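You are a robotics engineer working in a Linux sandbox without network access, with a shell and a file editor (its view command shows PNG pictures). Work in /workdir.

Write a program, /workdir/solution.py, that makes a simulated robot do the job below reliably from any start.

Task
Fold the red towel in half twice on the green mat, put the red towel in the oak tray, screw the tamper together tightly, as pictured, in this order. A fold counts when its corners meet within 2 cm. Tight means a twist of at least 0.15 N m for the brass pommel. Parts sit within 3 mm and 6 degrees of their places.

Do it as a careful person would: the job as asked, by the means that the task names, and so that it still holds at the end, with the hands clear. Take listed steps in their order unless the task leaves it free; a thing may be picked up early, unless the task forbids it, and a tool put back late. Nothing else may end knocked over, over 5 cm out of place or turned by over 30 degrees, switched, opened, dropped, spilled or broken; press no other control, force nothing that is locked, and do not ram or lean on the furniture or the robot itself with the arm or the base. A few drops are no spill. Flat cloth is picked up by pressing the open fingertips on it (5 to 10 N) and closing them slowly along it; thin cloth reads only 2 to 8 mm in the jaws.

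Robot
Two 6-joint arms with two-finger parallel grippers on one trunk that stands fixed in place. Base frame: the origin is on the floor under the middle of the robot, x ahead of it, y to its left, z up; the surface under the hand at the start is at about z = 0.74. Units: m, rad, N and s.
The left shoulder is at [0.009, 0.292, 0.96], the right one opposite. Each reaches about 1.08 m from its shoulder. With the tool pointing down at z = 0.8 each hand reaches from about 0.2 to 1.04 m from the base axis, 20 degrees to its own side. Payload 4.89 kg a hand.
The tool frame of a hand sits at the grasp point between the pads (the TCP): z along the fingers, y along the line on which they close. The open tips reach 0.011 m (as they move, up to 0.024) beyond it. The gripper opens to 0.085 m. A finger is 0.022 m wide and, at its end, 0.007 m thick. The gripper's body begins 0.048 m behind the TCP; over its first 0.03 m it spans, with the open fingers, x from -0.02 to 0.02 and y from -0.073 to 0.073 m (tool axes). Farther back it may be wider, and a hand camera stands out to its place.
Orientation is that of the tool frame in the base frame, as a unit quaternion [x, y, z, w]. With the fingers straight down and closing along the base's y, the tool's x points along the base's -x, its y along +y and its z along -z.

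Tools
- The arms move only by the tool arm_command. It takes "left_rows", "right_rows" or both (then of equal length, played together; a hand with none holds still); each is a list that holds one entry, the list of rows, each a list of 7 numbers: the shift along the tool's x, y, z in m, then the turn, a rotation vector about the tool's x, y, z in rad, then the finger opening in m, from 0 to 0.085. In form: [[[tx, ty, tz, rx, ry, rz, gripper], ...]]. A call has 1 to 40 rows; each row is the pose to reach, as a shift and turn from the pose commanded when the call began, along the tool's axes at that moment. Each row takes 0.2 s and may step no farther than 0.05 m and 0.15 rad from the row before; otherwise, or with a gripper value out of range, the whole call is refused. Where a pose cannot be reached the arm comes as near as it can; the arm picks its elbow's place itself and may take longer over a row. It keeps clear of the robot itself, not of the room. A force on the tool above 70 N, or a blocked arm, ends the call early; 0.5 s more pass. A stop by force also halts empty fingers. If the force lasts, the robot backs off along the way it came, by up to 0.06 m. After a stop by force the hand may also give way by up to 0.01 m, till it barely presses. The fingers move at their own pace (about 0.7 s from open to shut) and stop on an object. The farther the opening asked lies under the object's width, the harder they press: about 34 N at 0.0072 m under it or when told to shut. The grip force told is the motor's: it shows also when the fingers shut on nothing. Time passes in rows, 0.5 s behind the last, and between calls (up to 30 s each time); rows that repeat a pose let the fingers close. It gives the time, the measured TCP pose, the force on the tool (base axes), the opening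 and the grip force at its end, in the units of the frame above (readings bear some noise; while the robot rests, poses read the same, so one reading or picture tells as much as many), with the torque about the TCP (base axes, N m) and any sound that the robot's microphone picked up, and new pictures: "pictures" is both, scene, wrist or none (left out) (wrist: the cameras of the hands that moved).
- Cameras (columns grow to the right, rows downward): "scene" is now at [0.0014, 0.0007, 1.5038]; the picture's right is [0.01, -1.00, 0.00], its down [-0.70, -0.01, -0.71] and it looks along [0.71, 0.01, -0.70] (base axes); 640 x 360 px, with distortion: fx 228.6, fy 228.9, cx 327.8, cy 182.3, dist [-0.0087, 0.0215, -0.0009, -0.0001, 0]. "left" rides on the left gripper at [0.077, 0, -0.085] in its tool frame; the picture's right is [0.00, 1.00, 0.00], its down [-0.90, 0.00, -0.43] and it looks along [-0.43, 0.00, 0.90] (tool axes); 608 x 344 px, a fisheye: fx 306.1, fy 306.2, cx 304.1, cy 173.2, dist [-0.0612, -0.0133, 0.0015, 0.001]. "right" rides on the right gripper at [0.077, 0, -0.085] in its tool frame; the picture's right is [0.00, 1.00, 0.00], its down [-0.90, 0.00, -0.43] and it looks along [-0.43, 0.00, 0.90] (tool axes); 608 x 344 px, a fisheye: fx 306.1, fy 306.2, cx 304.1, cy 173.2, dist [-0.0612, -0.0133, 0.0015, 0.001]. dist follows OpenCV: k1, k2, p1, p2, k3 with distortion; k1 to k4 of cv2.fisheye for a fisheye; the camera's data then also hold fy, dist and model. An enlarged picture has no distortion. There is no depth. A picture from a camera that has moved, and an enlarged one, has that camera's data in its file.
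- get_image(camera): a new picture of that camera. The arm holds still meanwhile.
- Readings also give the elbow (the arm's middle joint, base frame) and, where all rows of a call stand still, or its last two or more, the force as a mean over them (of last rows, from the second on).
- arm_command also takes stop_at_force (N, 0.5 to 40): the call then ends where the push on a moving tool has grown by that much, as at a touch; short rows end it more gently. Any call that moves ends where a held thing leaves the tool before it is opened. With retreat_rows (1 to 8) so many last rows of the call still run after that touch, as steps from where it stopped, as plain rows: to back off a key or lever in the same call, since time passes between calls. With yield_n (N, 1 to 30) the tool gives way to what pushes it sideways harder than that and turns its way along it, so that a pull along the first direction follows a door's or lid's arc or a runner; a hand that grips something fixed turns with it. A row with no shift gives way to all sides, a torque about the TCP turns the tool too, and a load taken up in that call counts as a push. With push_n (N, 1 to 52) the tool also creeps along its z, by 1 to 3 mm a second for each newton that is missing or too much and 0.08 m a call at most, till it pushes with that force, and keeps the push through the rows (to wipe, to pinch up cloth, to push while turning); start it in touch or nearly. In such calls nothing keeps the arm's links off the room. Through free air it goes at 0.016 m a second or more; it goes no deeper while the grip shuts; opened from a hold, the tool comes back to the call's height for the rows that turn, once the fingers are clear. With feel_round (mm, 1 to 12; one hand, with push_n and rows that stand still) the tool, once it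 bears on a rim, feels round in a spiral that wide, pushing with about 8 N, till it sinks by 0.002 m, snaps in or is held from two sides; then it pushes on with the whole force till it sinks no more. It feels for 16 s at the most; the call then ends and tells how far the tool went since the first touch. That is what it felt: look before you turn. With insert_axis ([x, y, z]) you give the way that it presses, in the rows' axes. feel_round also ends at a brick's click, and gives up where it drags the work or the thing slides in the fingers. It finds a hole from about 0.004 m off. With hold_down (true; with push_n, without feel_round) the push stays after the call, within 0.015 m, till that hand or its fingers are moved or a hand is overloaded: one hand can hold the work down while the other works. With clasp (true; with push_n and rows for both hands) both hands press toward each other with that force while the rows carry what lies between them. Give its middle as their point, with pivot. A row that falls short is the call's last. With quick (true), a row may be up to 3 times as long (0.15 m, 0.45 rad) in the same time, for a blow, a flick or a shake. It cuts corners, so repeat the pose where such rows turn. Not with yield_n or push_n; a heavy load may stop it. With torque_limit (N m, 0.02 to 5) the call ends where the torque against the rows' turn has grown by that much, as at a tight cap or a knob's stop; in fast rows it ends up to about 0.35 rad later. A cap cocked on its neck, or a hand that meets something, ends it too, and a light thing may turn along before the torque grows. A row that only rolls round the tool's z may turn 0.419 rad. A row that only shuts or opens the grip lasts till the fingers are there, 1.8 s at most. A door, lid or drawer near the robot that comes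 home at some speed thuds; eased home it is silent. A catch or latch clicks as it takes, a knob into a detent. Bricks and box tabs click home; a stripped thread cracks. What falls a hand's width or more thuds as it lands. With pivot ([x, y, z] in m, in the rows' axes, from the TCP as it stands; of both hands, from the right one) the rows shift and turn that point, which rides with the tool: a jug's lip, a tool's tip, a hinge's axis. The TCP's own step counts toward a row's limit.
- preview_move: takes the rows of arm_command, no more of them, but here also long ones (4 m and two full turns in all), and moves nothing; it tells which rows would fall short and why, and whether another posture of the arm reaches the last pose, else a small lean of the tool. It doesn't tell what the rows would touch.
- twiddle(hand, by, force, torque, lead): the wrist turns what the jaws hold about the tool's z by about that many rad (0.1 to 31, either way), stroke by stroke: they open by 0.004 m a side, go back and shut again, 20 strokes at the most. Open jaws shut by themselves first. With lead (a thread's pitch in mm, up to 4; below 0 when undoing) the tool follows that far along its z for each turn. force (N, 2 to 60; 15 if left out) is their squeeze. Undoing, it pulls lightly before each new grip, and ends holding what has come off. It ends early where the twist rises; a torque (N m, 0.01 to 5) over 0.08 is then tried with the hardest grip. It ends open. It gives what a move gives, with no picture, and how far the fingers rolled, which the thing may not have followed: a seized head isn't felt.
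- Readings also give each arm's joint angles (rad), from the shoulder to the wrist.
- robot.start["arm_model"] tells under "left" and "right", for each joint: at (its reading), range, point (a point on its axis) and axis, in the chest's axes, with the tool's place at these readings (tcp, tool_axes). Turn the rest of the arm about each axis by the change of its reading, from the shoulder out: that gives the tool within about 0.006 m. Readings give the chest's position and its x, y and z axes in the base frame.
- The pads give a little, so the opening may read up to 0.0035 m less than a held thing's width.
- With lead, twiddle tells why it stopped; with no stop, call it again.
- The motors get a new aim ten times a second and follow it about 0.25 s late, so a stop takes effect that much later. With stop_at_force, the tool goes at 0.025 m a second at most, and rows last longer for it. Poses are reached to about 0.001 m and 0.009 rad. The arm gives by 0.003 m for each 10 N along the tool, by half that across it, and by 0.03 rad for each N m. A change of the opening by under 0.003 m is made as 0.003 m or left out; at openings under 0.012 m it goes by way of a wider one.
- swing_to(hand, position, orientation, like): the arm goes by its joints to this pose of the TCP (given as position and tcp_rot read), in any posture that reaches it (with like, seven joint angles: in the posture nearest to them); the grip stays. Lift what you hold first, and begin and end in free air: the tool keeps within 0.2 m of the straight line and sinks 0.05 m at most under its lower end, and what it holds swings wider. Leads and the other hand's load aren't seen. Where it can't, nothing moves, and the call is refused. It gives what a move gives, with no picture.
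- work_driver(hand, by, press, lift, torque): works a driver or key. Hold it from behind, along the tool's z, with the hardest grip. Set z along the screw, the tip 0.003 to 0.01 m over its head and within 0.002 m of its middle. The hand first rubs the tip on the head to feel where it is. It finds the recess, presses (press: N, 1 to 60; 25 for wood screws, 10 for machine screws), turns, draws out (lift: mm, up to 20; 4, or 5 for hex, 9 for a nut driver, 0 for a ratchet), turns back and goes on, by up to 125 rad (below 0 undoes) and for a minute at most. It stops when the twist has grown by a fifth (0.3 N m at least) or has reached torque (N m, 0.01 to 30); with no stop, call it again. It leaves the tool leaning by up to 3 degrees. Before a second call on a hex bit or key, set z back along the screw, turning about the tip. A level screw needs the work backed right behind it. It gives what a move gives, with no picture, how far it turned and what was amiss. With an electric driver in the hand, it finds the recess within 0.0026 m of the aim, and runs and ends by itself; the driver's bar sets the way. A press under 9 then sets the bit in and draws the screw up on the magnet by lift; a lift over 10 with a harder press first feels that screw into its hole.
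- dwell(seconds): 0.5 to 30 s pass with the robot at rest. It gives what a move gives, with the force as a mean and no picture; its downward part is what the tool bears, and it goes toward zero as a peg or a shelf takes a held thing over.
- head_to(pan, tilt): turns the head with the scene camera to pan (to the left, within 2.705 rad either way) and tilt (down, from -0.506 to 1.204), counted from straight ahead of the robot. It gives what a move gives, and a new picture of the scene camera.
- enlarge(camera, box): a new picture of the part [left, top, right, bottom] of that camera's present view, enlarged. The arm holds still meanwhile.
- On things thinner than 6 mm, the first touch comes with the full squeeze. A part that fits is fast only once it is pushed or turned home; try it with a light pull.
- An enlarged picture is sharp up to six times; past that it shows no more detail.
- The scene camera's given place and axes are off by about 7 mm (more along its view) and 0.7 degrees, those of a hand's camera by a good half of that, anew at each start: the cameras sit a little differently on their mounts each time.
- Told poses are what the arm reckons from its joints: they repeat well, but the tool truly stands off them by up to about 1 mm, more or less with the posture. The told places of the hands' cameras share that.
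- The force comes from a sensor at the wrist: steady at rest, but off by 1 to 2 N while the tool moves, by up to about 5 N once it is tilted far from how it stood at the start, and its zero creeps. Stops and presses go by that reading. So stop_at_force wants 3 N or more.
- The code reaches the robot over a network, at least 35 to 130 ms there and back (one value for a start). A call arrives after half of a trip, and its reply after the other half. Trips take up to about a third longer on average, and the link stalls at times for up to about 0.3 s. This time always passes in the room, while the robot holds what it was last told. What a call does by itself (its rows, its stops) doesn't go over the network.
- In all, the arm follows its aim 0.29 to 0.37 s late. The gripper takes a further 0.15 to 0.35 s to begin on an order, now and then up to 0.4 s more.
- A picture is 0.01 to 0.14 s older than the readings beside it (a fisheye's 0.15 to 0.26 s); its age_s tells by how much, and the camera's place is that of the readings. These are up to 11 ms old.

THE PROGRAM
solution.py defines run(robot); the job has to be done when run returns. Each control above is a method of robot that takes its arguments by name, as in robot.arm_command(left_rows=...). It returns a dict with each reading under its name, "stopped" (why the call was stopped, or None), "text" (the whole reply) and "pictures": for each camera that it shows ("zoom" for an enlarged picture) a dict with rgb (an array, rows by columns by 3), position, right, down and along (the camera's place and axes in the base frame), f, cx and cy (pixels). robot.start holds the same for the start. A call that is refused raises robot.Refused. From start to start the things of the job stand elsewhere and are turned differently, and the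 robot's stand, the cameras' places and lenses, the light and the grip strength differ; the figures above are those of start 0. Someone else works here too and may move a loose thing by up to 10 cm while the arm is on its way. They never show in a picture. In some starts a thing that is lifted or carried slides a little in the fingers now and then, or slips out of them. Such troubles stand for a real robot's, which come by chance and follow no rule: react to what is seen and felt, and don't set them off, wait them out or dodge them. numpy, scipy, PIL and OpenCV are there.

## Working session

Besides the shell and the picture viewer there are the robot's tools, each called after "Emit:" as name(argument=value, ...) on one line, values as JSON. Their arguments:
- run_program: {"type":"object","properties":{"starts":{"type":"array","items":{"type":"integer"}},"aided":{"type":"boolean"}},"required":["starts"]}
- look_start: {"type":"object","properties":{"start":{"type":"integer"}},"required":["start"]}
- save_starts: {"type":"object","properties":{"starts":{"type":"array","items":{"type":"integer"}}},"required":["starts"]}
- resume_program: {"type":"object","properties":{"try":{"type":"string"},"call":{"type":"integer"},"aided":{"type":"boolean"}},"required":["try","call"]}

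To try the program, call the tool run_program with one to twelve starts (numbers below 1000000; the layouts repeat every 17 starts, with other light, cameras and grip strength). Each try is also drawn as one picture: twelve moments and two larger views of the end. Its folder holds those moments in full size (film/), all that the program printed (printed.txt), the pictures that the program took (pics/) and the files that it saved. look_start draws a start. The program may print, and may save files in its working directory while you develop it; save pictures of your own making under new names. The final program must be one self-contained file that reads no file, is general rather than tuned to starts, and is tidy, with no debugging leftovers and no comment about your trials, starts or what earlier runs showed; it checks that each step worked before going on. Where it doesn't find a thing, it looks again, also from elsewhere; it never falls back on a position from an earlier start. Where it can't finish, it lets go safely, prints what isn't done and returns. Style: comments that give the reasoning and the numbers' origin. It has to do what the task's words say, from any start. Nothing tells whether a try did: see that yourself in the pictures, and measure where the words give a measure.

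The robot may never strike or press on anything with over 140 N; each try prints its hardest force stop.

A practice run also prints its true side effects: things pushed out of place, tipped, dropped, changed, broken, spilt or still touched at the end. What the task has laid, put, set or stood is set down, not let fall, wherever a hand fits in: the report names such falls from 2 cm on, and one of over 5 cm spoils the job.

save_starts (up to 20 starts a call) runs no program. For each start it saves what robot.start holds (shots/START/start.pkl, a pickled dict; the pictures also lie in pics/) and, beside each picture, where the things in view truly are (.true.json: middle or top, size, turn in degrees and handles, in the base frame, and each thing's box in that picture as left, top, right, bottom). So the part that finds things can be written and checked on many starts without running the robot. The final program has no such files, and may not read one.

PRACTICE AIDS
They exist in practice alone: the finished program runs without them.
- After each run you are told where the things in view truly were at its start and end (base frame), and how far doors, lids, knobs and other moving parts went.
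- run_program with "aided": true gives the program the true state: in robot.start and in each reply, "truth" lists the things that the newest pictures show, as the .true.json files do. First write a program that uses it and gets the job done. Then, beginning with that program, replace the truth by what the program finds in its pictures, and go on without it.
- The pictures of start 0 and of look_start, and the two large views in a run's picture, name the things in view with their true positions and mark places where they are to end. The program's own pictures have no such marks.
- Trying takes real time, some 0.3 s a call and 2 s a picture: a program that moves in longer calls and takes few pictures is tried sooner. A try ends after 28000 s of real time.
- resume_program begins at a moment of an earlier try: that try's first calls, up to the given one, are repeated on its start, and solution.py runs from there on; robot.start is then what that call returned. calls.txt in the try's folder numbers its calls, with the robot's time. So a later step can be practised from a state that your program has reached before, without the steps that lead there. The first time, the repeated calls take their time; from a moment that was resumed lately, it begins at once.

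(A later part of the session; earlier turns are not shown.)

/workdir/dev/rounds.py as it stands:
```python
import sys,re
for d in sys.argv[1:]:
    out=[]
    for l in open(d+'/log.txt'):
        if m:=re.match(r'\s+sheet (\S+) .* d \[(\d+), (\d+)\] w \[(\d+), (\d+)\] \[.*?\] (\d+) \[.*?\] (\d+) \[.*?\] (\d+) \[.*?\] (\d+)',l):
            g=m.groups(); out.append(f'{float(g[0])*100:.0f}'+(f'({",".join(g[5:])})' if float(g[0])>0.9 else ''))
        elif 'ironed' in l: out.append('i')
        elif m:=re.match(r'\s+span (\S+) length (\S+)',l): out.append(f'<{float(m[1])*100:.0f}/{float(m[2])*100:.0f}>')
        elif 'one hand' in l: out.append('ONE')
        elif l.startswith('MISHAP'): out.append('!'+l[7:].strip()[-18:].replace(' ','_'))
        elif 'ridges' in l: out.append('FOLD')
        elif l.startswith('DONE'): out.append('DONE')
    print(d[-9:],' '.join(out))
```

```bash
cd /workdir; cat dev/e_look.py dev/f_cloth.py
```

```text
# ---------------------------------------------------------------------------- seeing the towel

LONG, SHORT = 0.357, 0.247      # the towel's sides, measured on the mat
NEAR, FAR = -1, 1


def mat_tint(rgb):
    green = is_green(rgb)
    return [np.median(c[green]) if green.any() else -0.2 for c in chroma(rgb)]


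def tints(rgb, reference=None):
    """Chroma less the mat's own. The towel's red then reads (1.1, 0.05), its cream stripes and the
    white table about (0.3, 0.15), the oak (0.57, -0.26)."""
    return np.array(chroma(rgb)) - np.reshape(mat_tint(rgb if reference is None else reference), (2, 1, 1))


class Tip:
    """A place on the towel's outline; `corner` (0 to 1) is how much it looks like one of its own corners."""

    def __init__(self, xy, inward, corner=0.0):
        self.xy, self.inward, self.corner = xy, inward, corner


class Top:
    """The towel as one picture shows it, redrawn from straight above at 1 mm a cell."""

    def __init__(self, view, mat, across=0.0):
        self.mat, self.plan = mat, Plan(mat.point(0, across), mat.half + [0.08, 0.14], MAT + 0.002)
        self.rgb = view.sample(self.plan.points)
        red, blue = tints(self.rgb)
        self.cream = np.clip(1 - (red - 0.3) / 0.7, 0, 1)
        on_mat, cloth = mat.depth(self.plan.xy) > 0.003, red > 0.2
        body = largest(morph(morph((red > 0.7) & (blue > -0.15), cv2.MORPH_OPEN, 1), cv2.MORPH_CLOSE, 9))   # bridges the stripes
        hems = cloth & on_mat & morph(body, cv2.MORPH_DILATE, 12)                                       # stripes along the outline
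        self.mask = ndimage.binary_fill_holes(largest(morph(hems | (body & (cloth | ~on_mat)), cv2.MORPH_OPEN, 2)))
        self.share = self.mask.sum() * self.plan.res ** 2 / (LONG * SHORT)      # of the open towel's area
        self.shows_towel = self.share > 0.04

    def cells(self, image, xy):
        col_row = self.plan.to_cell(xy)
        return ndimage.map_coordinates(image.astype(np.float32), [col_row[..., 1], col_row[..., 0]], order=1)

    def outline(self):
        """Points 1 mm apart, counterclockwise."""
        if not self.shows_towel:
            raise Mishap("the towel is not where it was")
        contours = cv2.findContours(self.mask.astype(np.uint8), cv2.RETR_EXTERNAL, cv2.CHAIN_APPROX_NONE)[0]
        xy = ndimage.gaussian_filter1d(self.plan.to_xy(contours[0][:, 0]), 1.5, axis=0, mode="wrap")
        arc = np.r_[0, np.cumsum(np.linalg.norm(np.diff(xy, axis=0), axis=1))]
        return np.stack([np.interp(np.arange(0, arc[-1], 0.001), arc, c) for c in xy.T], -1)

    def weave(self):
        """The stripes' direction at each cell as exp(4i * angle), times their contrast."""
        smooth = cv2.GaussianBlur(self.cream, (0, 0), 1.5)
        slope = -cv2.Sobel(smooth, cv2.CV_32F, 0, 1) - 1j * cv2.Sobel(smooth, cv2.CV_32F, 1, 0)
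        return slope ** 4 / (np.abs(slope) ** 2 + 1e-9) * morph(self.mask, cv2.MORPH_ERODE, 4)

    def along_weave(self, xy, way):
        """How well the stripes at these points run along and across `way`: about 0.6 on smooth cloth if they do."""
        weave = self.cells(self.weave.real, xy) + 1j * self.cells(self.weave.imag, xy)
        return (weave * np.exp(-4j * heading(way))).real.sum() / (np.abs(weave).sum() + 1e-6)

    def hem_between(self, p, q):
        """0 to 1: whether a band of cloth lies beside the line pq with its stripes along that line."""
        along = unit(q - p)
        line = p + np.arange(0, np.linalg.norm(q - p), 0.002)[:, None, None] * along
        bands = [line + side * np.arange(0.006, 0.045, 0.002)[:, None] * [-along[1], along[0]] for side in (-1, 1)]
        return np.clip(max(self.along_weave(band, along) * self.cells(self.mask, band).mean() for band in bands) / 0.5, 0, 1)

    def tips(self):
        """Where the outline turns outward by 40 degrees or more within 15 mm either way."""
        xy = self.outline
        ahead, behind = np.roll(xy, -15, 0) - xy, np.roll(xy, 15, 0) - xy
        turn = wrap(np.arctan2(*ahead.T[::-1]) - np.arctan2(*-behind.T[::-1]))
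        peaks = np.flatnonzero((turn == ndimage.maximum_filter1d(turn, 31, mode="wrap")) & (turn > 0.7))
        return [self.tip(np.roll(xy, -k, 0)) for k in peaks]

    def tip(self, outline):
        """The tip at the outline's first point. A corner has two hems at a right angle, both along the stripes."""
        hems = np.array([unit(outline[k * 30] - outline[k * 5]) for k in (1, -1)])
        patch = outline[0] + np.stack(np.meshgrid(*[np.arange(0, 0.04, 0.002)] * 2), -1) @ hems
        fit = np.mean([self.along_weave(patch, hem) for hem in hems]) - 0.5 * abs(hems[0] @ hems[1])
        return Tip(outline[0], unit(outline[20] + outline[-20] - 2 * outline[0]), np.clip(fit / 0.4 + 0.3, 0, 1))

    def edge_near(self, xy):
        """The nearest tip, else the nearest outline, or None. A raised tip is seen up to 3 cm off."""
        for points in ([tip.xy for tip in self.tips()], self.outline):
            nearest = min(points, key=lambda point: np.linalg.norm(point - xy), default=np.inf)
            if np.linalg.norm(nearest - xy) < 0.032:
                return nearest
        return None


class Sheet:
    """A four-cornered silhouette. Corners are keyed by (NEAR or FAR, hand), and lie where straight lines
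    through the outline, 3 to 10 cm from the corner, meet; `blunt` is how far the cloth stays short of them."""

    def __init__(self, top):
        self.top, self.box, self.corners, self.blunt = top, Rectangle.around(top.outline), {}, {}
        on_mat = top.mat.depth(top.outline) > 0.006     # on the white table a cream hem does not show
        for key in itertools.product((NEAR, FAR), HANDS):
            signs = np.array([key[0], SIDE[key[1]]])
            inside, lines = self.box.half - self.box.local(top.outline) * signs, []
            for axis in (0, 1):
                near = (np.abs(inside[:, 1 - axis] - 0.065) < 0.035) & (inside[:, axis] < 0.04)
                hem = inside[near & on_mat if (near & on_mat).sum() > 30 else near]
                lines.append(np.polyfit(hem[:, 1 - axis], hem[:, axis], 1) if len(hem) > 20 else np.zeros(2))
            slopes = np.clip([line[0] for line in lines], -0.5, 0.5)
            meet = np.linalg.solve([[1, -slopes[0]], [-slopes[1], 1]], [line[1] for line in lines])
            self.corners[key] = self.box.point(*((self.box.half - meet) * signs))
            self.blunt[key] = np.linalg.norm(top.outline - self.corners[key], axis=1).min()
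        self.depths = np.array([np.linalg.norm(self.corners[FAR, h] - self.corners[NEAR, h]) for h in HANDS])
        self.widths = np.array([np.linalg.norm(self.corners[end, "left"] - self.corners[end, "right"]) for end in (NEAR, FAR)])
        LOG('  sheet', round(top.share, 3), 'box', (self.box.half * 2000).astype(int), round(self.box.yaw, 2), 'd', (self.depths * 1000).astype(int), 'w', (self.widths * 1000).astype(int), *[x for k in self.corners for x in ((self.corners[k] * 1000).astype(int), int(self.blunt[k] * 1000))])

    def measures(self, depth, width, within):
        return max(*np.abs(self.depths - depth), *np.abs(self.widths - width)) < within

    def tip(self, end, hand):
        return Tip(self.corners[end, hand], -unit(np.array([end, SIDE[hand]]) @ self.box.axes), 1.0)


def look_down(cell, along=-0.06, across=0.0):
    """From 0.33 m a hand's camera sees a mat's area short of the fingertips; the other hand stands aside."""
    arms, mat = cell.arms, cell.mat
    hand = "left" if across >= 0 else "right"
    other = OTHER[hand]
    arms.arrive({hand: arms.pose(hand, at(mat.point(along, across + SIDE[hand] * 0.02), MAT + 0.33), 0, 0.085),
                 other: arms.pose(other, at(mat.point(-0.06, SIDE[other] * 0.3), MAT + 0.22), 0, 0.04)}, settle=1)
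    top = Top(cell.view(hand), mat, across)
    KEEP(cell, top)
    return top


# ---------------------------------------------------------------------------- seeing the tray

TRAY = np.array([0.114, 0.086])     # half its outer sides, measured in pictures; its walls are 6 mm thick
TRAY_FLOOR, TRAY_RIM = TABLE + 0.006, TABLE + 0.028


def fit_tray(view, near, reach):
    """The tray's rim within `reach` of that place, or None: oak along its inside and none along its outside.
    That holds with the towel or a finger before part of it, and not for the wooden floor."""
    plan = Plan(near, reach + np.array([0.15, 0.15]), TRAY_RIM, 0.002)
    red, blue = tints(view.sample(plan.points), view.rgb)
    oak = ((red > 0.38) & (blue < -0.08)).astype(np.float32)
    offsets, fits = Plan(np.zeros(2), np.array([0.16, 0.16]), 0, plan.res).xy, []
    for yaw in np.arange(-0.6, 0.6, 0.015):
        depth = Rectangle((0, 0), TRAY, yaw).depth(offsets)
        bands = np.clip(depth / plan.res, -1, 1) * (np.abs(depth) < 0.01)
        score = cv2.filter2D(oak, -1, (bands / bands.clip(0).sum()).astype(np.float32), borderType=cv2.BORDER_CONSTANT)
        score[np.abs(plan.xy - near).max(-1) > reach] = 0
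        fits.append((score.max(), yaw, plan.xy.reshape(-1, 2)[score.argmax()]))
    score, yaw, centre = max(fits, key=lambda fit: fit[0])
    LOG('  tray', score, centre, np.degrees(yaw), 'true', _TRUTH.get('towel tray', {}).get('top'), _TRUTH.get('towel tray', {}).get('yaw')); SAVE('tray', view.rgb)
    return Rectangle(centre, TRAY, yaw) if score > 0.5 else None


def find_tray(cell):
    """Looks over the table to the left of the mat, and last straight down on what it has found."""
    arms, places = cell.arms, [cell.mat.point(*place) for place in ((0, 0.33), (0.1, 0.42), (-0.05, 0.45), (0, 0.15))]
    for place in places:
        for _ in range(2):
            arms.arrive({"left": arms.pose("left", at(place - [0.03, 0], MAT + 0.27), 0, 0.085)}, settle=1)
            tray = fit_tray(cell.view("left"), place, 0.14)
            if tray is None:
                break
            if np.linalg.norm(tray.centre - place) < 0.06:
                return tray
            place = tray.centre
    raise Trouble("the oak tray is not to be seen")


# ---------------------------------------------------------------------------- handling cloth

TIP = 0.024     # the shut fingertips lie this far beyond the TCP


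def fingertips(arms, hand):
    return arms.pos[hand] + arms.rot[hand].apply([0, 0, TIP])


def span(arms):
    return np.linalg.norm(fingertips(arms, "left") - fingertips(arms, "right"))


def tip_pose(arms, hand, point, yaw, gap=None, lean=0.0):
    """The pose that puts the fingertips at this point."""
    rot = arms.leaning(hand, np.asarray(point) + TIP * UP, yaw, lean)
    return point - rot.apply([0, 0, TIP]), rot, gap


def finger_reach(gap):
    """How far the tips lie beyond the TCP: 0.011 m open, 0.024 m shut, on an arc in between."""
    return TIP - 0.013 * (gap / 0.085) ** 2.3


class Pinch:
    """How a hand takes an edge of cloth: one finger `depth` inside it and one just beyond it,
    closing along `inward`, with the camera turned toward `away` as far as that allows."""

    pins = 1    # the inner finger stays put while the jaws shut

    def __init__(self, cell, hand, tip, away, depth=0.034, least_nod=0.0):
        self.hand, self.edge, self.depth, self.floor, self.cost = hand, tip.xy, depth, MAT, np.inf
        choices = []
        for skew, flip, nod in itertools.product(np.arange(-1.2, 1.21, 0.2), (0, np.pi), np.arange(least_nod, 0.7, 0.07)):
            yaw = -SIDE[hand] * 0.8 + wrap(heading(tip.inward) + np.pi / 2 + skew + flip + SIDE[hand] * 0.8)
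            clear_of_cards = cell.mat.local(tip.xy - 0.12 * bearing(yaw))[0] < cell.mat.half[0] + 0.025
            if abs(yaw + SIDE[hand] * 0.8) < 2.5 and clear_of_cards:
                choices.append((2 * abs(skew) + 2 * nod + 0.3 * (1 + bearing(yaw) @ away) ** 2, yaw, nod, skew))
        for cost, self.yaw, self.nod, skew in sorted(choices):
            self.inward = bearing(heading(tip.inward) + skew)
            if all(cell.arms.model[hand].reaches(*self.pose(lift)[:2], bend) for lift, bend in ((0, 0.3), (0.09, 0.15))):
                self.cost = cost
                break

    def over(self, xy, lift, gap, rot):
        """A nodding finger, 0.022 m wide, touches with one edge; that edge goes to the spot."""
        return at(xy, self.floor + 0.002 + lift) - rot.apply([min(0.009, 0.05 * self.nod), 0, finger_reach(gap)]), rot, gap

    def pose(self, lift=0.0):
        gap = self.depth + 0.008
        return self.over(self.edge + self.inward * (self.depth - gap / 2), lift, gap, down(self.yaw, self.nod))


class Ridge(Pinch):
    """Both fingers on the cloth, shutting evenly on a ridge that rises at the tip."""

    pins = 0

    def pose(self, lift=0.0):
        return self.over(self.edge, lift, self.depth, down(self.yaw, self.nod))


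def is_clear(mat, xy):
    """Whether a finger fits beside this point: parts may touch the mat's right rim, the tray stands 19 mm
    from its left one, and the cards 40 mm behind it."""
    along, across = mat.local(xy)
    return -0.012 < along + mat.half[0] and along < mat.half[0] - 0.008 and 0.012 - mat.half[1] < across < mat.half[1] - 0.004


def holds(arms, hand, least=0.0006):
    """One layer reads 1.5 mm in the jaws, a hem that is barely caught 1 mm, empty jaws under 0.4 mm."""
    return arms.gap[hand] == 0 and arms.width(hand) > least


def touch_down(arms, pose, pinches):
    """Brings the fingertips onto the cloth, gently enough to feel a part or the tray's rim in their way."""
    arms.follow({p.hand: pose(p, 0.032) for p in pinches}, settle=1)
    if arms.follow({p.hand: pose(p, 0.002) for p in pinches}, step=0.005, settle=1, stop_at_force=8)["stopped"]:
        LOG('  touched', [arms.pos[p.hand][2] - pose(p, 0)[0][2] for p in pinches])
        if max(arms.pos[p.hand][2] - pose(p, 0)[0][2] for p in pinches) > 0.016:
            raise Mishap("a finger met something beside the towel")


def gather(arms, pinches):
    """Presses the open tips on with 7 N and shuts them slowly. The hand moves along as they shut, so
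    that the inner finger pins the cloth and the outer one gathers the edge against it."""
    touch_down(arms, lambda p, lift: p.pose(lift), pinches)
    paths = {}
    for p in pinches:
        gap = arms.gap[p.hand]
        steps = np.linspace(gap, 0.014, 5)[1:]
        asked = np.r_[[gap] * 4, steps, 0, 0, 0]
        reached = np.r_[[gap] * 5, steps, 0.007, 0.003]     # the fingers lag by a row
        paths[p.hand] = [(arms.pos[p.hand] + at(p.pins * p.inward * (gap - r) / 2, 0), arms.rot[p.hand], g)
                         for g, r in zip(asked, reached)]
    arms.play(paths, push_n=7)
    arms.follow({p.hand: (arms.pos[p.hand] + 0.015 * UP, None, 0) for p in pinches}, settle=1)
    TW(arms, 'pinched')


def catch(arms, pinches, least=0.00135):
    """Tells whether all these hands got hold. A miss, or a hem barely caught, is tried again a little deeper."""
    empty = list(pinches)
    for _ in range(4):
        gather(arms, empty)
        empty = [p for p in empty if not holds(arms, p.hand, least)]
        if not empty:
            break
        for p in empty:
            p.depth += 0.004
    return not empty


def hover(cell, pinches):
    """Brings the hands over their spots and looks again from there, since the towel may have been moved."""
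    if not all(np.isfinite(p.cost) for p in pinches):
        raise Mishap("the towel lies out of reach")
    reply = cell.arms.arrive({p.hand: p.pose(0.09) for p in pinches}, settle=2, pictures="wrist")
    return [Top(cell.view(p.hand, reply["pictures"].get(p.hand)), cell.mat) for p in pinches]


def carry(arms, *waypoints, **options):
    """Moves hands that hold cloth, and checks that they still do."""
    reply = arms.follow(*waypoints, **options)
    if not all(holds(arms, h) for h in waypoints[0]):
        TW(arms, 'SLIP')
        raise Mishap("the towel slipped out of the fingers")
    if reply["stopped"] and "stop_at_force" not in options:
        TW(arms, 'STOPPED')
        raise Mishap("a hand was stopped while it carried the towel")
    return reply


def let_go(arms, hands):
    arms.follow({h: (None, None, 0.025) for h in hands}, settle=1)
    arms.follow({h: (arms.pos[h] + 0.07 * UP, None, None) for h in hands})


def iron(arms, pinches):
    """Lays curled corners flat: the inner finger pins the cloth 7 cm from the corner, and the outer one,
    tilted 3 mm clear of it, sweeps out to the corner as the jaws open."""
    def pose(p, gap, lift):
        tilt = Rot.from_rotvec(0.003 / (gap + 0.007) * np.array([-p.inward[1], p.inward[0], 0]))
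        return p.over(p.edge + p.inward * (0.07 - gap / 2), 0.001 + lift, gap, tilt * down(p.yaw, p.nod))

    asked = np.r_[[0.013] * 4, np.linspace(0.02, 0.061, 7), 0.061, 0.061]
    reached = np.r_[asked[0], asked[:-1]]
    arms.arrive({p.hand: pose(p, asked[0], 0.05) for p in pinches})
    touch_down(arms, lambda p, lift: pose(p, asked[0], lift), pinches)
    arms.play({p.hand: [(*pose(p, r, 0.002)[:2], g) for g, r in zip(asked, reached)] for p in pinches}, push_n=5)
    arms.follow(*[{p.hand: (arms.pos[p.hand] + lift, None, 0.065) for p in pinches}       # well up, in case cloth clings
                  for lift in ([0, 0, 0.05], [-0.04, 0, 0.15])])
    TW(arms, 'ironed')
```

```bash
cd /workdir; cat dev/g_spread.py dev/h_fold.py dev/z_run.py
```

```text
# ---------------------------------------------------------------------------- spreading the towel
#
# Cloth that hangs from two points and is drawn onto the table lands with its own corners trailing.
# From such a corner a hem leads to the next hold, and a towel held by a long hem lands flat.

# How blunt a corner may be. A far one curls up, and shows all its curl. A near one curls down, so the mat
# hides most of it until the towel is lifted.
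BLUNT = {FAR: 0.011, NEAR: 0.007}


def hanging_length(cell, hands):
    """How far the towel hangs below the fingertips, by the head's picture. It is dark from that side,
    so it is told from the oak and the floor by red and blue together."""
    tips = [fingertips(cell.arms, h) for h in hands]
    reach, drop = 0.06 + np.linalg.norm(tips[0] - tips[-1]) / 2, np.arange(0, 0.43, 0.003)
    points = np.mean(tips, 0) + np.arange(-reach, reach, 0.003)[:, None] * at(cell.mat.axes[1], 0) - drop[:, None, None] * UP
    view = View(cell.robot.get_image(camera="scene")["pictures"]["scene"])
    red, blue = tints(view.sample(points), view.rgb)
    cloth = largest(morph(morph((red > 0.55) & (red + 2 * blue > 0.35), cv2.MORPH_CLOSE, 4), cv2.MORPH_OPEN, 1))
    SAVE('sheet', np.hstack([view.sample(points), view.sample(points) * cloth[..., None]]))
    return drop[cloth.any(1)].max() if cloth.sum() > 300 else 0.3


def lay_from_two(cell, pinches):
    """Lifts the towel by two points, draws it taut, and drags it over the table's front edge onto the mat.
    The jaws reach 2 cm below a hem, and that strip would flop over. With the fingers leaning toward
    each other, as the corners' diagonals do, the hem itself is what is taut."""
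    arms, mat = cell.arms, cell.mat
    left, right = (fingertips(arms, h)[:2] for h in HANDS)
    middle, half, angle = (left + right) / 2, span(arms) / 2, wrap(heading(left - right) - mat.yaw - np.pi / 2)

    def hands(along, height, lean, turned=1.0):
        """In the end side by side, with the cameras outward."""
        centre, way = middle + turned * (mat.point(along, 0.01) - middle), bearing(mat.yaw + np.pi / 2 + (1 - turned) * angle)
        poses = {}
        for p in pinches:
            side = SIDE[p.hand]
            point, yaw = at(centre + side * half * way, MAT + height), p.yaw + turned * (mat.yaw - side * np.pi / 2 - p.yaw)
            rot = Rot.from_rotvec(side * lean * at(-mat.axes[0], 0)) * tip_pose(arms, p.hand, point, yaw)[1]
            poses[p.hand] = point - rot.apply([0, 0, TIP]), rot, None
        return poses

    path = [hands(-0.06, *pose) for pose in ((0.12, 0, 0.1), (0.24, 0, 0.4), (0.32, 0.4, 0.7), (0.36, 0.9))]
    arms.free(*path)
    carry(arms, *path, settle=1)
    TW(arms, 'lifted')
    half = 0.215
    carry(arms, hands(-0.06, 0.36, 0.9), step=0.005, stop_at_force=3)
    half, length = min(span(arms) / 2 - 0.001, 0.167), hanging_length(cell, HANDS)
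    TW(arms, 'taut'); LOG('  span', span(arms), 'length', length)
    front, end = cell.front, np.clip(length - mat.half[0], 0.08, 0.1)
    extra = max(length - 0.26, 0)       # what is longer than the mat is deep is piled up at the held end
    path = [(front - 0.13, min(length + 0.05, 0.36), 0.9), (front - 0.13, 0.05, 0.9),      # creased flaps get below the edge,
            (front - 0.04, 0.05, 0.9), (front - 0.02, 0.11, 0.9),                          # which then combs them out
            (end - 0.11 + extra, 0.11 + extra, 0.9), (end - 0.07 + 0.7 * extra, 0.07 + 1.5 * extra, 0.4), (end - 0.03, 0.025, 0), (end, 0.008, 0)]
    carry(arms, *[hands(*pose) for pose in path], step=0.04)
    TW(arms, 'laid')
    let_go(arms, HANDS)


def lay_from_one(cell, hand):
    """Lays the towel across the mat from one hand, so that its lowest corner trails."""
    arms, mat, side, other = cell.arms, cell.mat, SIDE[hand], OTHER[hand]

    def over(across, height):
        return {hand: tip_pose(arms, hand, at(mat.point(-0.02, side * across), MAT + height), -side * 0.8)}

    LOG('  one hand', hand)
    raised = {h: at(arms.pos[h], max(arms.pos[h][2], MAT + 0.25)) for h in HANDS}
    ahead = at(max(-0.06 - mat.local(fingertips(arms, hand))[0], 0) * mat.axes[0], 0)       # first of all, over the table
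    arms.follow(*[{h: (raised[h] + k * ahead, None, 0.04 * (h == other)) for h in HANDS} for k in (0, 1)])
    arms.arrive({other: arms.pose(other, at(mat.point(-0.06, -side * 0.44), MAT + 0.3), side * 0.8)})
    carry(arms, over(-0.03, 0.4), over(-0.13, 0.44), step=0.035, settle=3)
    length = hanging_length(cell, [hand])
    TW(arms, 'hangs'); LOG('  length', length)
    end = min(length - 0.13, 0.17)
    carry(arms, over(-0.13, min(length + 0.02, 0.44)), over(end, max(length - 0.3, 0) + 0.04), over(end, 0.015), step=0.035)
    let_go(arms, [hand])


def merit(top, a, b):
    """What two tips are worth as holds: best are corners at the ends of a long hem. Stripes along the
    line between them show a hem that no other layer covers; lifting a covered one twists the towel."""
    apart = np.linalg.norm(a.xy - b.xy)
    hem = top.hem_between(a.xy, b.xy) ** 2 * np.interp(apart, [0.24, 0.29, 0.34], [0, 0.7, 1])
    return a.corner + b.corner + 3 * min(apart / LONG, 1) + 4 * hem


def choose_pair(cell, top, tips, chance):
    """The best two tips that the hands can take side by side; one behind the other, the arms would meet.
    chance() keeps a choice that leads nowhere from being repeated."""
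    pairs = [(a, b) for a, b in itertools.permutations(tips, 2) if np.linalg.norm(a.xy - b.xy) > 0.16 and unit(a.xy - b.xy)[1] > 0.5]
    for a, b in sorted(pairs, key=lambda pair: chance() - merit(top, *pair))[:6]:
        pinches = [Pinch(cell, h, tip, SIDE[h] * unit(a.xy - b.xy)) for h, tip in zip(HANDS, (a, b))]
        if all(np.isfinite(p.cost) for p in pinches) and cell.arms.way({p.hand: p.pose(0.09) for p in pinches}):
            LOG('  pair', a.xy, b.xy, a.corner, b.corner, 'hem', top.hem_between(a.xy, b.xy), 'cost', sum(p.cost for p in pinches), [float(round(p.yaw, 2)) for p in pinches])
            return pinches
    return None


def fetch(cell):
    """Takes the towel where it lies widest, on the mat or beside it, and lays it across the mat."""
    arms, mat = cell.arms, cell.mat
    for across in (0, 0.25, -0.2):
        top = look_down(cell, across=across)
        room = ndimage.distance_transform_edt(top.mask).clip(0, 30) * (mat.local(top.plan.xy)[..., 0] > cell.front + 0.012)
        if top.shows_towel and not top.mask[:, [0, -1]].any():
            break
    else:
        raise Trouble("the red towel is not to be seen on the table")
    if mat.local(top.outline)[:, 1].max() > mat.half[1]:
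        room *= np.abs(find_tray(cell).depth(top.plan.xy) - 0.003) > 0.028      # no finger on the tray's rim
    spot = top.plan.xy.reshape(-1, 2)[(room + 20 * mat.depth(top.plan.xy)).argmax()]
    hand = "left" if mat.local(spot)[1] > -0.05 else "right"
    ridge = Ridge(cell, hand, Tip(spot, mat.axes[1]), -mat.axes[0], 0.036)
    arms.arrive({OTHER[hand]: arms.pose(OTHER[hand], at(mat.point(-0.06, -SIDE[hand] * 0.36), MAT + 0.3))})
    arms.arrive({hand: ridge.pose(0.07)})
    arms.go(hand, *ridge.pose(), step=0.005, stop_at_force=6)
    ridge.floor += arms.pos[hand][2] - ridge.pose()[0][2]
    if not catch(arms, [ridge]):
        raise Mishap("the towel was not caught")
    lay_from_one(cell, hand)
    return -SIDE[hand] * mat.axes[1]


def open_out(cell, top, trailing, chance):
    """One round of spreading. `trailing` is the side on which the last round left a corner; returns the next."""
    arms, mat = cell.arms, cell.mat
    tips = [tip for tip in top.tips() if is_clear(mat, tip.xy)] if top.shows_towel else []
    for tip in tips if trailing is not None else ():
        tip.corner += 0.5 * ((top.outline - tip.xy) @ trailing < 0.03).all()
    pinches = choose_pair(cell, top, tips, chance)
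    MARK(top, tips, pinches or [])
    if not pinches:
        return fetch(cell)
    for p, seen in zip(pinches, hover(cell, pinches)):
        LOG('  refine', p.hand, p.edge, seen.edge_near(p.edge), 'yaw', p.yaw, 'nod', p.nod)
        p.edge = seen.edge_near(p.edge)
        if p.edge is None:
            raise Mishap("the towel is not where it was")
    if not catch(arms, pinches):
        raise Mishap("the towel was not caught")
    lay_from_two(cell, pinches)
    return -mat.axes[0]


def lies_open(sheet):
    """Flat but for curled corners, and lengthwise on the mat."""
    mat = sheet.top.mat
    return (sheet.top.share > 0.93 and sheet.measures(SHORT, LONG, 0.025) and max(sheet.blunt.values()) < 0.03
            and abs(sheet.box.yaw - mat.yaw) < 0.3 and mat.depth(list(sheet.corners.values())).min() > -0.02)


def smooth_corners(cell, sheet):
    """The far corners were held last, and curl up. Near ones mostly curl down, where sweeping would tuck
    them under, so they are left alone unless they are too blunt anyway."""
    for end, allowed in ((FAR, 0), (FAR, BLUNT[FAR]), (NEAR, BLUNT[NEAR])):
        pinches = [Pinch(cell, h, sheet.tip(end, h), SIDE[h] * sheet.box.axes[1]) for h in HANDS
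                   if sheet.blunt[end, h] >= allowed and is_clear(cell.mat, sheet.corners[end, h])]
        if pinches and all(np.isfinite(p.cost) for p in pinches) and lies_open(sheet):
            iron(cell.arms, pinches)
            sheet = Sheet(look_down(cell))
    return sheet


def spread(cell, random):
    trailing, leeway, best, stalled = None, 0.0, 0.0, 0
    for _ in range(25):
        top = look_down(cell)
        if top.shows_towel and lies_open(sheet := Sheet(top)):
            sheet = smooth_corners(cell, sheet)
            top = sheet.top
            if lies_open(sheet) and all(blunt < BLUNT[end] + leeway for (end, _), blunt in sheet.blunt.items()):
                return sheet
            leeway += 0.0005        # a corner may be creased for good
        if cell.arms.reply['clock'] > CAP: raise Trouble('cap')
        stalled = 0 if top.share > min(best + 0.03, 0.85) else stalled + 1
        best = max(best, top.share) if stalled else top.share
        trailing = open_out(cell, top, trailing, lambda: random.uniform(0, min(0.3 + 0.5 * stalled, 2.5)))
    raise Mishap("the towel does not lie open yet")


# ---------------------------------------------------------------------------- folding
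#
# A pinch from above takes one layer only. So the first fold ends with the short hems standing out
# over the table's edge, where a hand can take all layers by their faces.

OVERHANG = np.array([0.024, 0.019])     # left and right: enough for a bite, too little to hang down
ADVANCE = 0.006     # how far the lower fingertip goes in over the table


def on_lower_tip(point, rot, gap):
    """The pose that puts the tip of the lower finger, on its inner face, at this point."""
    return point - rot.apply([0, -np.sign(rot.apply([0, 1, 0])[2]) * gap / 2, finger_reach(gap)]), rot, gap


def pitched(yaw, pitch, roll):
    """Fingers pointing toward `yaw` and `pitch` below level. At a roll of +-90 degrees they are one above
    the other, with the camera to their right or left."""
    return Rot.from_rotvec(yaw * UP) * Rot.from_rotvec([0, pitch - np.pi / 2, 0]) * down(roll)


def flattest(arms, poses):
    """The least pitch at which the wrists can take these poses."""
    for pitch in np.arange(0.45, 1.0, 0.05):
        if all(arms.model[h].reaches(*pose[:2]) for both in poses(pitch) for h, pose in both.items()):
            break
    return pitch


def hem_ridges(cell, sheet):
    """The left hand at the middle of the far hem, the right at the near one. Where the far hand has to
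    lean toward the robot to reach, the near one leans too, to make room for it."""
    axes = sheet.box.axes
    far, near = (Tip((sheet.corners[end, "left"] + sheet.corners[end, "right"]) / 2 - end * 0.01 * axes[0], axes[1]) for end in (FAR, NEAR))
    left = Ridge(cell, "left", far, -axes[0], 0.04)
    return [left, Ridge(cell, "right", near, -axes[0], 0.04, max(left.nod - 0.07, 0))]


def hem_places(cell, across):
    """Where the towel's near hem lies, as the mat's `along`, at these places. The head sees the hem and the
    mat's front rim in one picture, so its own error drops out."""
    mat, robot = cell.mat, cell.robot
    along, columns = np.arange(-0.04, 0.09, 0.001) - mat.half[0], np.linspace(*across, 40)
    points = np.concatenate([mat.point(along[:, None], columns), np.full((len(along), 40, 1), MAT)], -1)
    u, v = View(robot.get_image(camera="scene")["pictures"]["scene"]).pixels(points).mean((0, 1)).astype(int).tolist()
    rgb = View(robot.enlarge(camera="scene", box=[u - 48, v - 27, u + 48, v + 27])["pictures"]["zoom"]).sample(points)
    SAVE('hem', cv2.resize(rgb, (240, 130)))
    gaps = is_green(rgb).sum(0) * 0.001
    return stats.siegelslopes(gaps, columns)[0] * (across - np.mean(across)) + np.median(gaps) - mat.half[0]


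def fold_hanging(cell, sheet):
    """Lifts the towel by the middles of its long hems, so that its halves hang together, turns it to face
    the robot, and draws it onto the mat. Then lays it again with the short hems just over the table's edge."""
    arms, mat, ridges = cell.arms, cell.mat, hem_ridges(cell, sheet)
    LOG('  ridges', [(float(round(p.yaw, 2)), float(round(p.nod, 2))) for p in ridges])
    if any(seen.edge_near(p.edge) is None for p, seen in zip(ridges, hover(cell, ridges))) or not catch(arms, ridges, 0.0009):
        raise Mishap("the towel's hems were not caught")
    half, (along, across) = span(arms) / 2, mat.local((fingertips(arms, "left") + fingertips(arms, "right")) / 2)

    def hands(along, height, across=0.02, turned=1.0):
        angle = sheet.box.yaw + turned * (mat.yaw + np.pi / 2 - sheet.box.yaw)
        return {p.hand: tip_pose(arms, p.hand, at(mat.point(own, across) + SIDE[p.hand] * half * bearing(angle), MAT + height),
                                 p.yaw + angle - sheet.box.yaw) for p, own in zip(ridges, np.broadcast_to(along, 2))}

    def drape(end):
        carry(arms, hands(before, 0.2), hands(before, 0.1), hands(cell.front + 0.04, 0.045), hands(end - 0.03, 0.02), hands(end, 0.008),
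              step=0.025, settle=1)

    before, end = cell.front - 0.04, 0.01 + LONG / 2 - mat.half[0]
    path = [{h: (arms.pos[h] + at(-0.01 * mat.axes[0], 0.08), None, None) for h in HANDS},
            {h: (arms.pos[h] + at(-0.06 * mat.axes[0], 0.2), None, None) for h in HANDS},
            hands(-0.12, 0.22, across, 0.33), hands(-0.14, 0.22, turned=0.67), hands(-0.14, 0.22)]
    LOG('  free', arms.free(*path))
    carry(arms, *path, step=0.03)
    half += 0.012
    carry(arms, hands(-0.14, 0.22), step=0.004, stop_at_force=3)
    half = span(arms) / 2 - 0.001
    TW(arms, 'taut')
    drape(end)
    TW(arms, 'on mat')
    lengths = np.clip(end - hem_places(cell, 0.02 + np.array([half, -half])), 0.13, 0.19)
    LOG('  lengths', lengths)
    carry(arms, hands(-0.01, 0.1), hands(cell.front + 0.05, 0.19), step=0.03)
    drape(cell.front - OVERHANG + lengths)
    TW(arms, 'laid')
    let_go(arms, HANDS)


def jaws_at_edge(cell, across, back, height, pitch, roll, gap=0.0):
    """The pose with the lower fingertip `back` before the table's edge, pointing at it."""
    mat = cell.mat
    return on_lower_tip(at(mat.point(cell.front - back, across), MAT + height), pitched(mat.yaw, pitch, roll), gap)


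def clamp(cell, hand, across, roll):
    """Takes the overhanging hems by their faces: the lower finger goes in beneath them, rises along
    the table's edge to scoop up what droops, and slides in under them before the upper one shuts."""
    arms = cell.arms

    def jaws(back, height, pitch, gap):
        return {hand: jaws_at_edge(cell, across, back, height, pitch, roll, gap)}

    low = flattest(arms, lambda pitch: [jaws(0.05, -0.03, pitch, 0.05), jaws(-ADVANCE, 0.007, pitch, 0)])
    LOG('  pitch', low)
    arms.arrive(jaws(0.06, 0.05, low + 0.2, 0.05))
    arms.follow(jaws(0.05, -0.03, low, 0.05), jaws(0.003, -0.03, low, 0.05), jaws(0.003, -0.004, low, 0.05), step=0.025)
    arms.follow(jaws(0.003, 0.007, low, 0.05), jaws(-ADVANCE, 0.007, low, 0.05), step=0.006)
    arms.follow(jaws(-ADVANCE, 0.007, low, 0), step=0.007, settle=5)
    TW(arms, 'clamped')
    return low


def fold_over(cell, strip):
    """Turns the right half over onto the left one. The right hand has the two corners by their faces, the left
    one the end of the first crease. They stay low, so that the cloth rolls over without a kink."""
    arms, mat, axes, bite = cell.arms, cell.mat, strip.box.axes, VAR['bite']
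    start, end = (mat.local(strip.corners[NEAR, h])[1] - SIDE[h] * bite for h in ("right", "left"))
    end += 0.005
    pitch = clamp(cell, "right", start, -np.pi / 2)
    far = Pinch(cell, "left", Tip(strip.corners[FAR, "right"] - 0.012 * axes[0], axes[1]), axes[0], 0.034)
    LOG('  far', far.yaw, far.nod)
    arms.arrive({"left": far.pose(0.06)})
    if not catch(arms, [far]):
        raise Mishap("the far corner was not caught")
    held, upright = fingertips(arms, "left")[:2], arms.rot["left"]
    goal = strip.corners[FAR, "left"] - 0.012 * axes[0] - (far.depth - 0.007) * axes[1]

    def hands(k, height, turned, back=0.0, gap=0.0):
        lean = Rot.from_rotvec(-0.7 * k * at(axes[0], 0)) * Rot.from_rotvec(k * twist * UP) * upright
        spot = at(held + k * (goal - held) + back * axes[1], MAT + height + 0.4 * back)
        return {"right": jaws_at_edge(cell, start + k * (end - start), back - ADVANCE - 0.004 * k, height, pitch, (0.98 * turned - 0.5) * np.pi, gap),
                "left": on_lower_tip(spot, lean, gap)}

    for twist in np.arange(0, 0.6, 0.05):       # the left wrist is near the end of its roll
        if arms.model["left"].reaches(*hands(1, 0.08, 1, 0.06)["left"][:2]):
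            break
    LOG('  twist', twist)
    path = [hands(*p) for p in ((0, 0.02, 0.1), (0.1, 0.04, 0.45), (0.3, 0.05, 0.85), (0.6, 0.045, 1), (0.85, 0.035, 1), (1, 0.012, 1))]
    LOG('  free', arms.free(*path))
    carry(arms, *path, step=0.025, settle=1)
    TW(arms, 'over')
    arms.follow(hands(1, 0.012, 1, 0, 0.022), step=0.005, settle=2)
    TW(arms, 'open')
    arms.follow(hands(1, 0.012, 1, 0.04, 0.022), step=0.01)
    arms.follow(hands(1, 0.08, 1, 0.06, 0.022))
    TW(arms, 'free')
    iron(arms, [Pinch(cell, "left", Tip(strip.corners[FAR, "left"] - 0.015 * axes[0], -axes[1]), -axes[0])])


def carry_to_tray(cell, packet, tray, inset=0.058):
    """Takes all four hems by their faces, draws the folded towel wholly onto the mat, and from there lays
    it in the tray. Hanging from its hems it keeps its folds; it lands with its first crease at the far end."""
    arms, mat = cell.arms, cell.mat
    across = mat.local(packet.corners[NEAR, "left"])[1] - inset
    off = across - mat.local(packet.box.centre)[1]
    for _ in range(3):
        low = clamp(cell, "left", across, np.pi / 2)
        arms.go("left", *jaws_at_edge(cell, across, -ADVANCE, 0.022, low, np.pi / 2), step=0.008, settle=2)
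        TW(arms, 'raised')
        if holds(arms, "left", 0.0038):     # four layers read 4.0 mm or more, three 3.5 mm
            break
        arms.follow(*[{"left": jaws_at_edge(cell, across, back, 0.007, low, np.pi / 2, gap)}        # draws the hems farther out
                      for back, gap in ((-ADVANCE, 0), (0.003, 0))], step=0.005, settle=1)
        arms.go("left", gap=0.025, settle=2)
        arms.go("left", *jaws_at_edge(cell, across, 0.06, 0.007, low, np.pi / 2, 0.025), step=0.02)
        TW(arms, 'drawn out')
    else:
        raise Mishap("not all four layers were caught")

    def hand(place, along, height, pitch, gap=0):
        floor = TRAY_FLOOR if place is tray else MAT
        return {"left": on_lower_tip(at(place.point(along, off), floor + height), pitched(place.yaw, pitch, np.pi / 2), gap)}

    def lay(place):
        """The pitch keeps the lower knuckle off the table and the tray's rim."""
        carry(arms, *[hand(place, *pose) for pose in ((0.08, 0.16, 1.1), (0.035, 0.1, 1.0), (-0.03, 0.045, 0.9), (-0.072, 0.014, 0.85))],
              step=0.02, settle=1)
        TW(arms, 'laid')
        arms.follow(hand(place, -0.072, 0.014, 0.85, 0.025), step=0.012, settle=2)
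        TW(arms, 'open')

    spot = Rectangle(mat.point(-0.03, across - off), TRAY, mat.yaw)
    carry(arms, *[{"left": jaws_at_edge(cell, across, back, height, pitch, np.pi / 2)} for back, height, pitch in (
        (-0.02, 0.06, low), (-0.07, 0.14, 0.8))], hand(spot, 0.02, 0.22, 1.1), hand(spot, 0.08, 0.21, 1.1), step=0.025, settle=1)
    lay(spot)
    arms.follow(hand(spot, -0.072, 0.014, 0.85), step=0.007, settle=4)
    TW(arms, 'shut')
    reply = carry(arms, hand(spot, -0.04, 0.12, 1.0), hand(spot, 0.03, 0.23, 1.1), hand(tray, 0.08, 0.23, 1.1), step=0.025, settle=2, pictures="wrist")
    TW(arms, 'over tray')
    seen = fit_tray(cell.view("left", reply["pictures"]["left"]), tray.centre, 0.12)
    if seen and np.linalg.norm(seen.centre - tray.centre) > 0.012:      # somebody has moved it
        tray = seen
        carry(arms, hand(tray, 0.08, 0.23, 1.1), step=0.025, settle=2)
    lay(tray)
    arms.follow(hand(tray, -0.1, 0.04, 0.85, 0.025), hand(tray, -0.12, 0.12, 1.1, 0.025), step=0.015)
    TW(arms, 'free')


def put_down(cell):
    """After a mishap: a hand that still holds the towel lays it on the mat, and the hands rise clear."""
    arms = cell.arms
    holding = [h for h in HANDS if holds(arms, h)]
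    if holding:
        with contextlib.suppress(Mishap):
            return lay_from_one(cell, holding[0])
    let_go(arms, HANDS)


def check_in_tray(cell):
    """Still a quarter of the open towel, and all of it within the tray's walls."""
    tray = find_tray(cell)
    top = Top(cell.view("left"), cell.mat, cell.mat.local(tray.centre)[1])
    KEEP(cell, top); wzoom(cell, 'left', at(tray.centre, MAT), 100, 'w')
    packet = Sheet(top)
    if not packet.measures(LONG / 2, SHORT / 2, 0.022) or tray.depth(top.outline).min() < 0.002:
        raise Mishap("the towel does not lie folded in the tray")
    return packet, tray


def smooth_top_corner(cell, packet, tray):
    """The jaws may have turned up the top layer's corner. The finger needs 1 cm beside it."""
    tip = packet.tip(NEAR, "left")
    tip.xy = tip.xy + tip.inward * max(0.016 - tray.depth(tip.xy), 0) * np.sqrt(2)
    pinch = Pinch(cell, "left", tip, -packet.box.axes[0])
    pinch.floor = TRAY_FLOOR + 0.003
    LOG('  room', tray.depth(tip.xy), pinch.yaw, pinch.nod)
    if np.isfinite(pinch.cost):
        iron(cell.arms, [pinch])


def fold_towel(cell):
    """Each stage is measured before the next; whatever went wrong, the towel is spread anew."""
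    random = np.random.default_rng(0)
    for _ in range(12):
        try:
            fold_hanging(cell, spread(cell, random))
            strip = Sheet(look_down(cell, -0.1))
            if not strip.measures(LONG / 2, SHORT, 0.015):
                raise Mishap("the first fold is askew")
            fold_over(cell, strip)
            packet = Sheet(look_down(cell, -0.1)); wzoom(cell, 'left', at(packet.box.centre, MAT), 75, 'w')
            if not packet.measures(LONG / 2, SHORT / 2, 0.015):
                raise Mishap("the second fold is askew")
            carry_to_tray(cell, packet, find_tray(cell))
            smooth_top_corner(cell, *check_in_tray(cell))
            check_in_tray(cell)
            TW(cell.arms, 'END')
            return
        except Mishap as mishap:
            print(f"{mishap}; trying again")
            LOG('MISHAP', mishap)
            put_down(cell)
    raise Trouble("too many attempts at the towel went wrong")


# ---------------------------------------------------------------------------- the job

def let_go_safely(cell):
    """A hand that holds something goes straight down till it touches, at most to the table, before it opens."""
    arms = cell.arms
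    for hand in HANDS:
        if holds(arms, hand):
            arms.go(hand, arms.pos[hand] - (fingertips(arms, hand)[2] - MAT - 0.005) * UP, step=0.005, stop_at_force=5)
        arms.go(hand, gap=min(arms.width(hand) + 0.025, 0.085), settle=2)
        arms.go(hand, at(arms.pos[hand], max(arms.pos[hand][2], MAT + 0.2)))


def run(robot):
    cell = Cell(robot)
    undone = ["the towel is not folded and in the tray", "the tamper is not screwed together"]
    try:
        cell.survey()
        fold_towel(cell)
        undone.pop(0)
        Tamper(cell).build()
        LOG('DONE', cell.arms.reply['clock'])
        print("Done: the towel lies folded in the tray, and the tamper is tight.")
    except (Trouble, robot.Refused) as trouble:
        LOG('TROUBLE', trouble)
        with contextlib.suppress(robot.Refused):
            let_go_safely(cell)
        print(f"Not finished, because {trouble}: {' and '.join(undone)}.")
```

```bash
cd /workdir; python3 dev/rounds.py runs/066_start*; python3 dev/corners.py runs/066_*; grep -h -e MISHAP -e HARDSTOP -e TROUBLE runs/066_*/log.txt | sort | uniq -c
```

```text
_start120 22 <33/16> 52 <28/21> 86 <33/22> 100(3,3,21,4) i 100(3,2,0,4) FOLD 51 i 26 26 i 26 DONE
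_start121 21 <33/15> 64 <30/20> 75 <32/22> 102(5,3,22,6) i 102(7,2,1,6) <32/22> 101(7,4,9,15) i 101(7,3,8,1) i 102(10,4,4,3) <32/22> 90 <32/22> 101(8,4,3,20) i 101(7,4,4,1) i 101(6,4,3,2) FOLD 52 i 25 24 i 24 DONE
_start122 29 <32/14> 47 <33/23> 100(0,2,6,14) i 101(0,2,4,1) FOLD 51 i 26 23 i 24 DONE
_start123 29 <38/13> 56 <25/24> 91(4,12,17,3) <32/24> 96(3,3,7,8) i 98(4,4,7,5) FOLD 50 i 24 24 i 25 DONE
_start124 25 <31/16> 58 <30/22> 71 <30/22> 83 <32/22> 98(7,0,5,13) i 98(7,0,6,3) i 82 ONE 38 <24/28> 78 <34/16> 50 <32/22> 57 <32/20> 83 <30/21> 93(2,2,10,13) <32/23> 98(4,14,2,6) i 97(5,16,1,4) i 97(6,5,3,4) FOLD 50 i 25 23 i 24 DONE
_start125 27 <32/17> 59 <29/24> 81 <32/25> 89 <32/25> 100(10,4,8,4) i 100(10,4,7,0) i 101(5,5,8,0) FOLD 52 i 25 23 i 23 DONE
_start126 25 <31/15> 55 <31/19> 92(2,2,4,5) <32/21> 92(13,5,0,16) <31/20> 90 <33/21> 99(12,3,4,11) i 100(13,3,3,5) i 100(8,3,3,5) <32/21> 99(1,2,13,4) i 100(1,2,13,4) i 100(5,3,12,4) <30/21> 100(1,2,19,12) i 96(6,3,14,6) <30/21> 100(2,3,19,9) i 100(0,3,20,8) i 98(6,3,10,8) ONE 31 <36/8> 36 <31/17> 63 <30/16> 68
_start127 26 <33/13> 43 <32/22> 100(1,4,6,21) i 100(1,5,4,1) FOLD 50 i 25 23 i 23 DONE
_start128 29 <36/15> 55 <28/25> 84 <28/25> 89 <26/25> 86 <27/22> 97(2,15,6,8) <31/24> 89 <31/23> 101(4,13,14,6) i 102(4,13,10,3) i 101(4,12,10,3) <43/16> 55 <32/22> 89 <32/23> 101(4,13,16,3) i 102(4,14,10,3) i 102(3,14,10,3) <41/17> 57 <31/21> 88 <33/21> 84
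_start129 24 <28/20> 41 <19/16> 45 <34/11> 38 <38/18> 64 <22/26> 92(4,5,6,6) <32/24> 102(4,8,17,5) i 102(4,9,9,4) i 101(6,17,9,4) <30/23> 98(10,4,9,19) i 98(10,4,6,5) i 98(6,4,6,5) FOLD !ms_were_not_caught ONE 44 <27/19> 57 <30/24> 60 <29/21> 78
_start130 24 <34/15> 63 <30/22> 70 <30/22> 90(5,10,9,8) <28/23> 100(4,5,8,4) i 99(5,13,1,2) i 98(5,11,5,2) <29/22> 90 <32/22> 102(4,10,14,3) i 102(4,11,5,0) i 98(4,16,7,1) <31/22> 98(4,11,14,11) i 101(4,11,18,5) i 100(9,11,8,6) i 99(8,10,7,6) ONE 43 <26/18> 53 <32/20> 79 ONE 42
_start131 23 <29/16> 56 <29/21> 76 <29/22> 88 <27/22> 99(11,3,5,7) <32/21> 100(4,0,12,7) i 101(5,0,4,5) FOLD 51 i 26 26 i 26 DONE
066_120  NL b3 z0  NR*b2 z5  FL*b0 z15 FR b4 z2   | f1 N 3 F11 |  5/12 o[1,1,4,2] z[12,12,4,0] |  7/15 o[2,3,7,0] z[15,15,8,0] |  8/12 o[3,2,6,1] z[12,12,6,0] 
066_121  NL*b6 z0  NR b4 z1  FL b3 z6  FR*b2 z15  | f1 N14 F10 |  9/22 o[4,4,3,2] z[16,22,13,0] | 10/16 o[1,8,3,3] z[10,13,3,0] | 10/15 o[2,8,3,2] z[8,11,2,0] 
066_122  NL*b0 z0  NR b2 z2  FL b4 z0  FR*b1 z14  | f1 N 3 F 4 | 10/12 o[5,6,3,4] z[7,7,1,0] | 10/11 o[5,5,4,4] z[6,6,2,0] | 10/11 o[5,5,4,4] z[6,6,2,0] 
066_123  NL*b4 z0  NR b4 z3  FL b7 z3  FR*b5 z13  | f1 N11 F 8 | 24/34 o[3,21,5,5] z[21,26,10,0] | 31/34 o[4,25,4,5] z[13,14,8,0] | 32/35 o[4,26,4,6] z[11,13,5,0] 
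066_124  NL b6 z0  NR*b5 z1  FL*b3 z7  FR b4 z10  | f1 N 5 F 8 | 10/25 o[2,4,6,2] z[23,24,8,0] | 14/19 o[3,7,6,3] z[12,17,4,0] | 10/15 o[4,5,5,3] z[10,14,4,0] 
066_125  NL*b5 z4  NR b5 z0  FL b8 z0  FR*b0 z6   | f1 N10 F 5 |  7/18 o[1,4,2,1] z[4,17,0,0] | 11/17 o[2,7,3,3] z[6,15,2,0] | 10/14 o[2,6,3,3] z[4,12,2,0] 
066_127  NL*b1 z0  NR b5 z6  FL b4 z5  FR*b1 z19  | f1 N 5 F 7 |  7/14 o[4,3,2,1] z[12,14,6,0] |  7/10 o[4,3,0,0] z[8,10,2,0] |  6/ 9 o[4,2,0,0] z[7,9,3,0] 
066_129  NL*b6 z6  NR b4 z0  FL b6 z0  FR*b5 z13   were not caught
066_131  NL b5 z0  NR*b0 z0  FL*b4 z19 FR b5 z9   | f1 N 5 F19 | 11/23 o[3,3,1,8] z[21,21,18,0] |  7/17 o[0,4,0,2] z[17,16,16,0] |  7/14 o[1,6,1,3] z[13,12,11,0] 
      1 MISHAP the towel's hems were not caught
      4 TROUBLE cap
```

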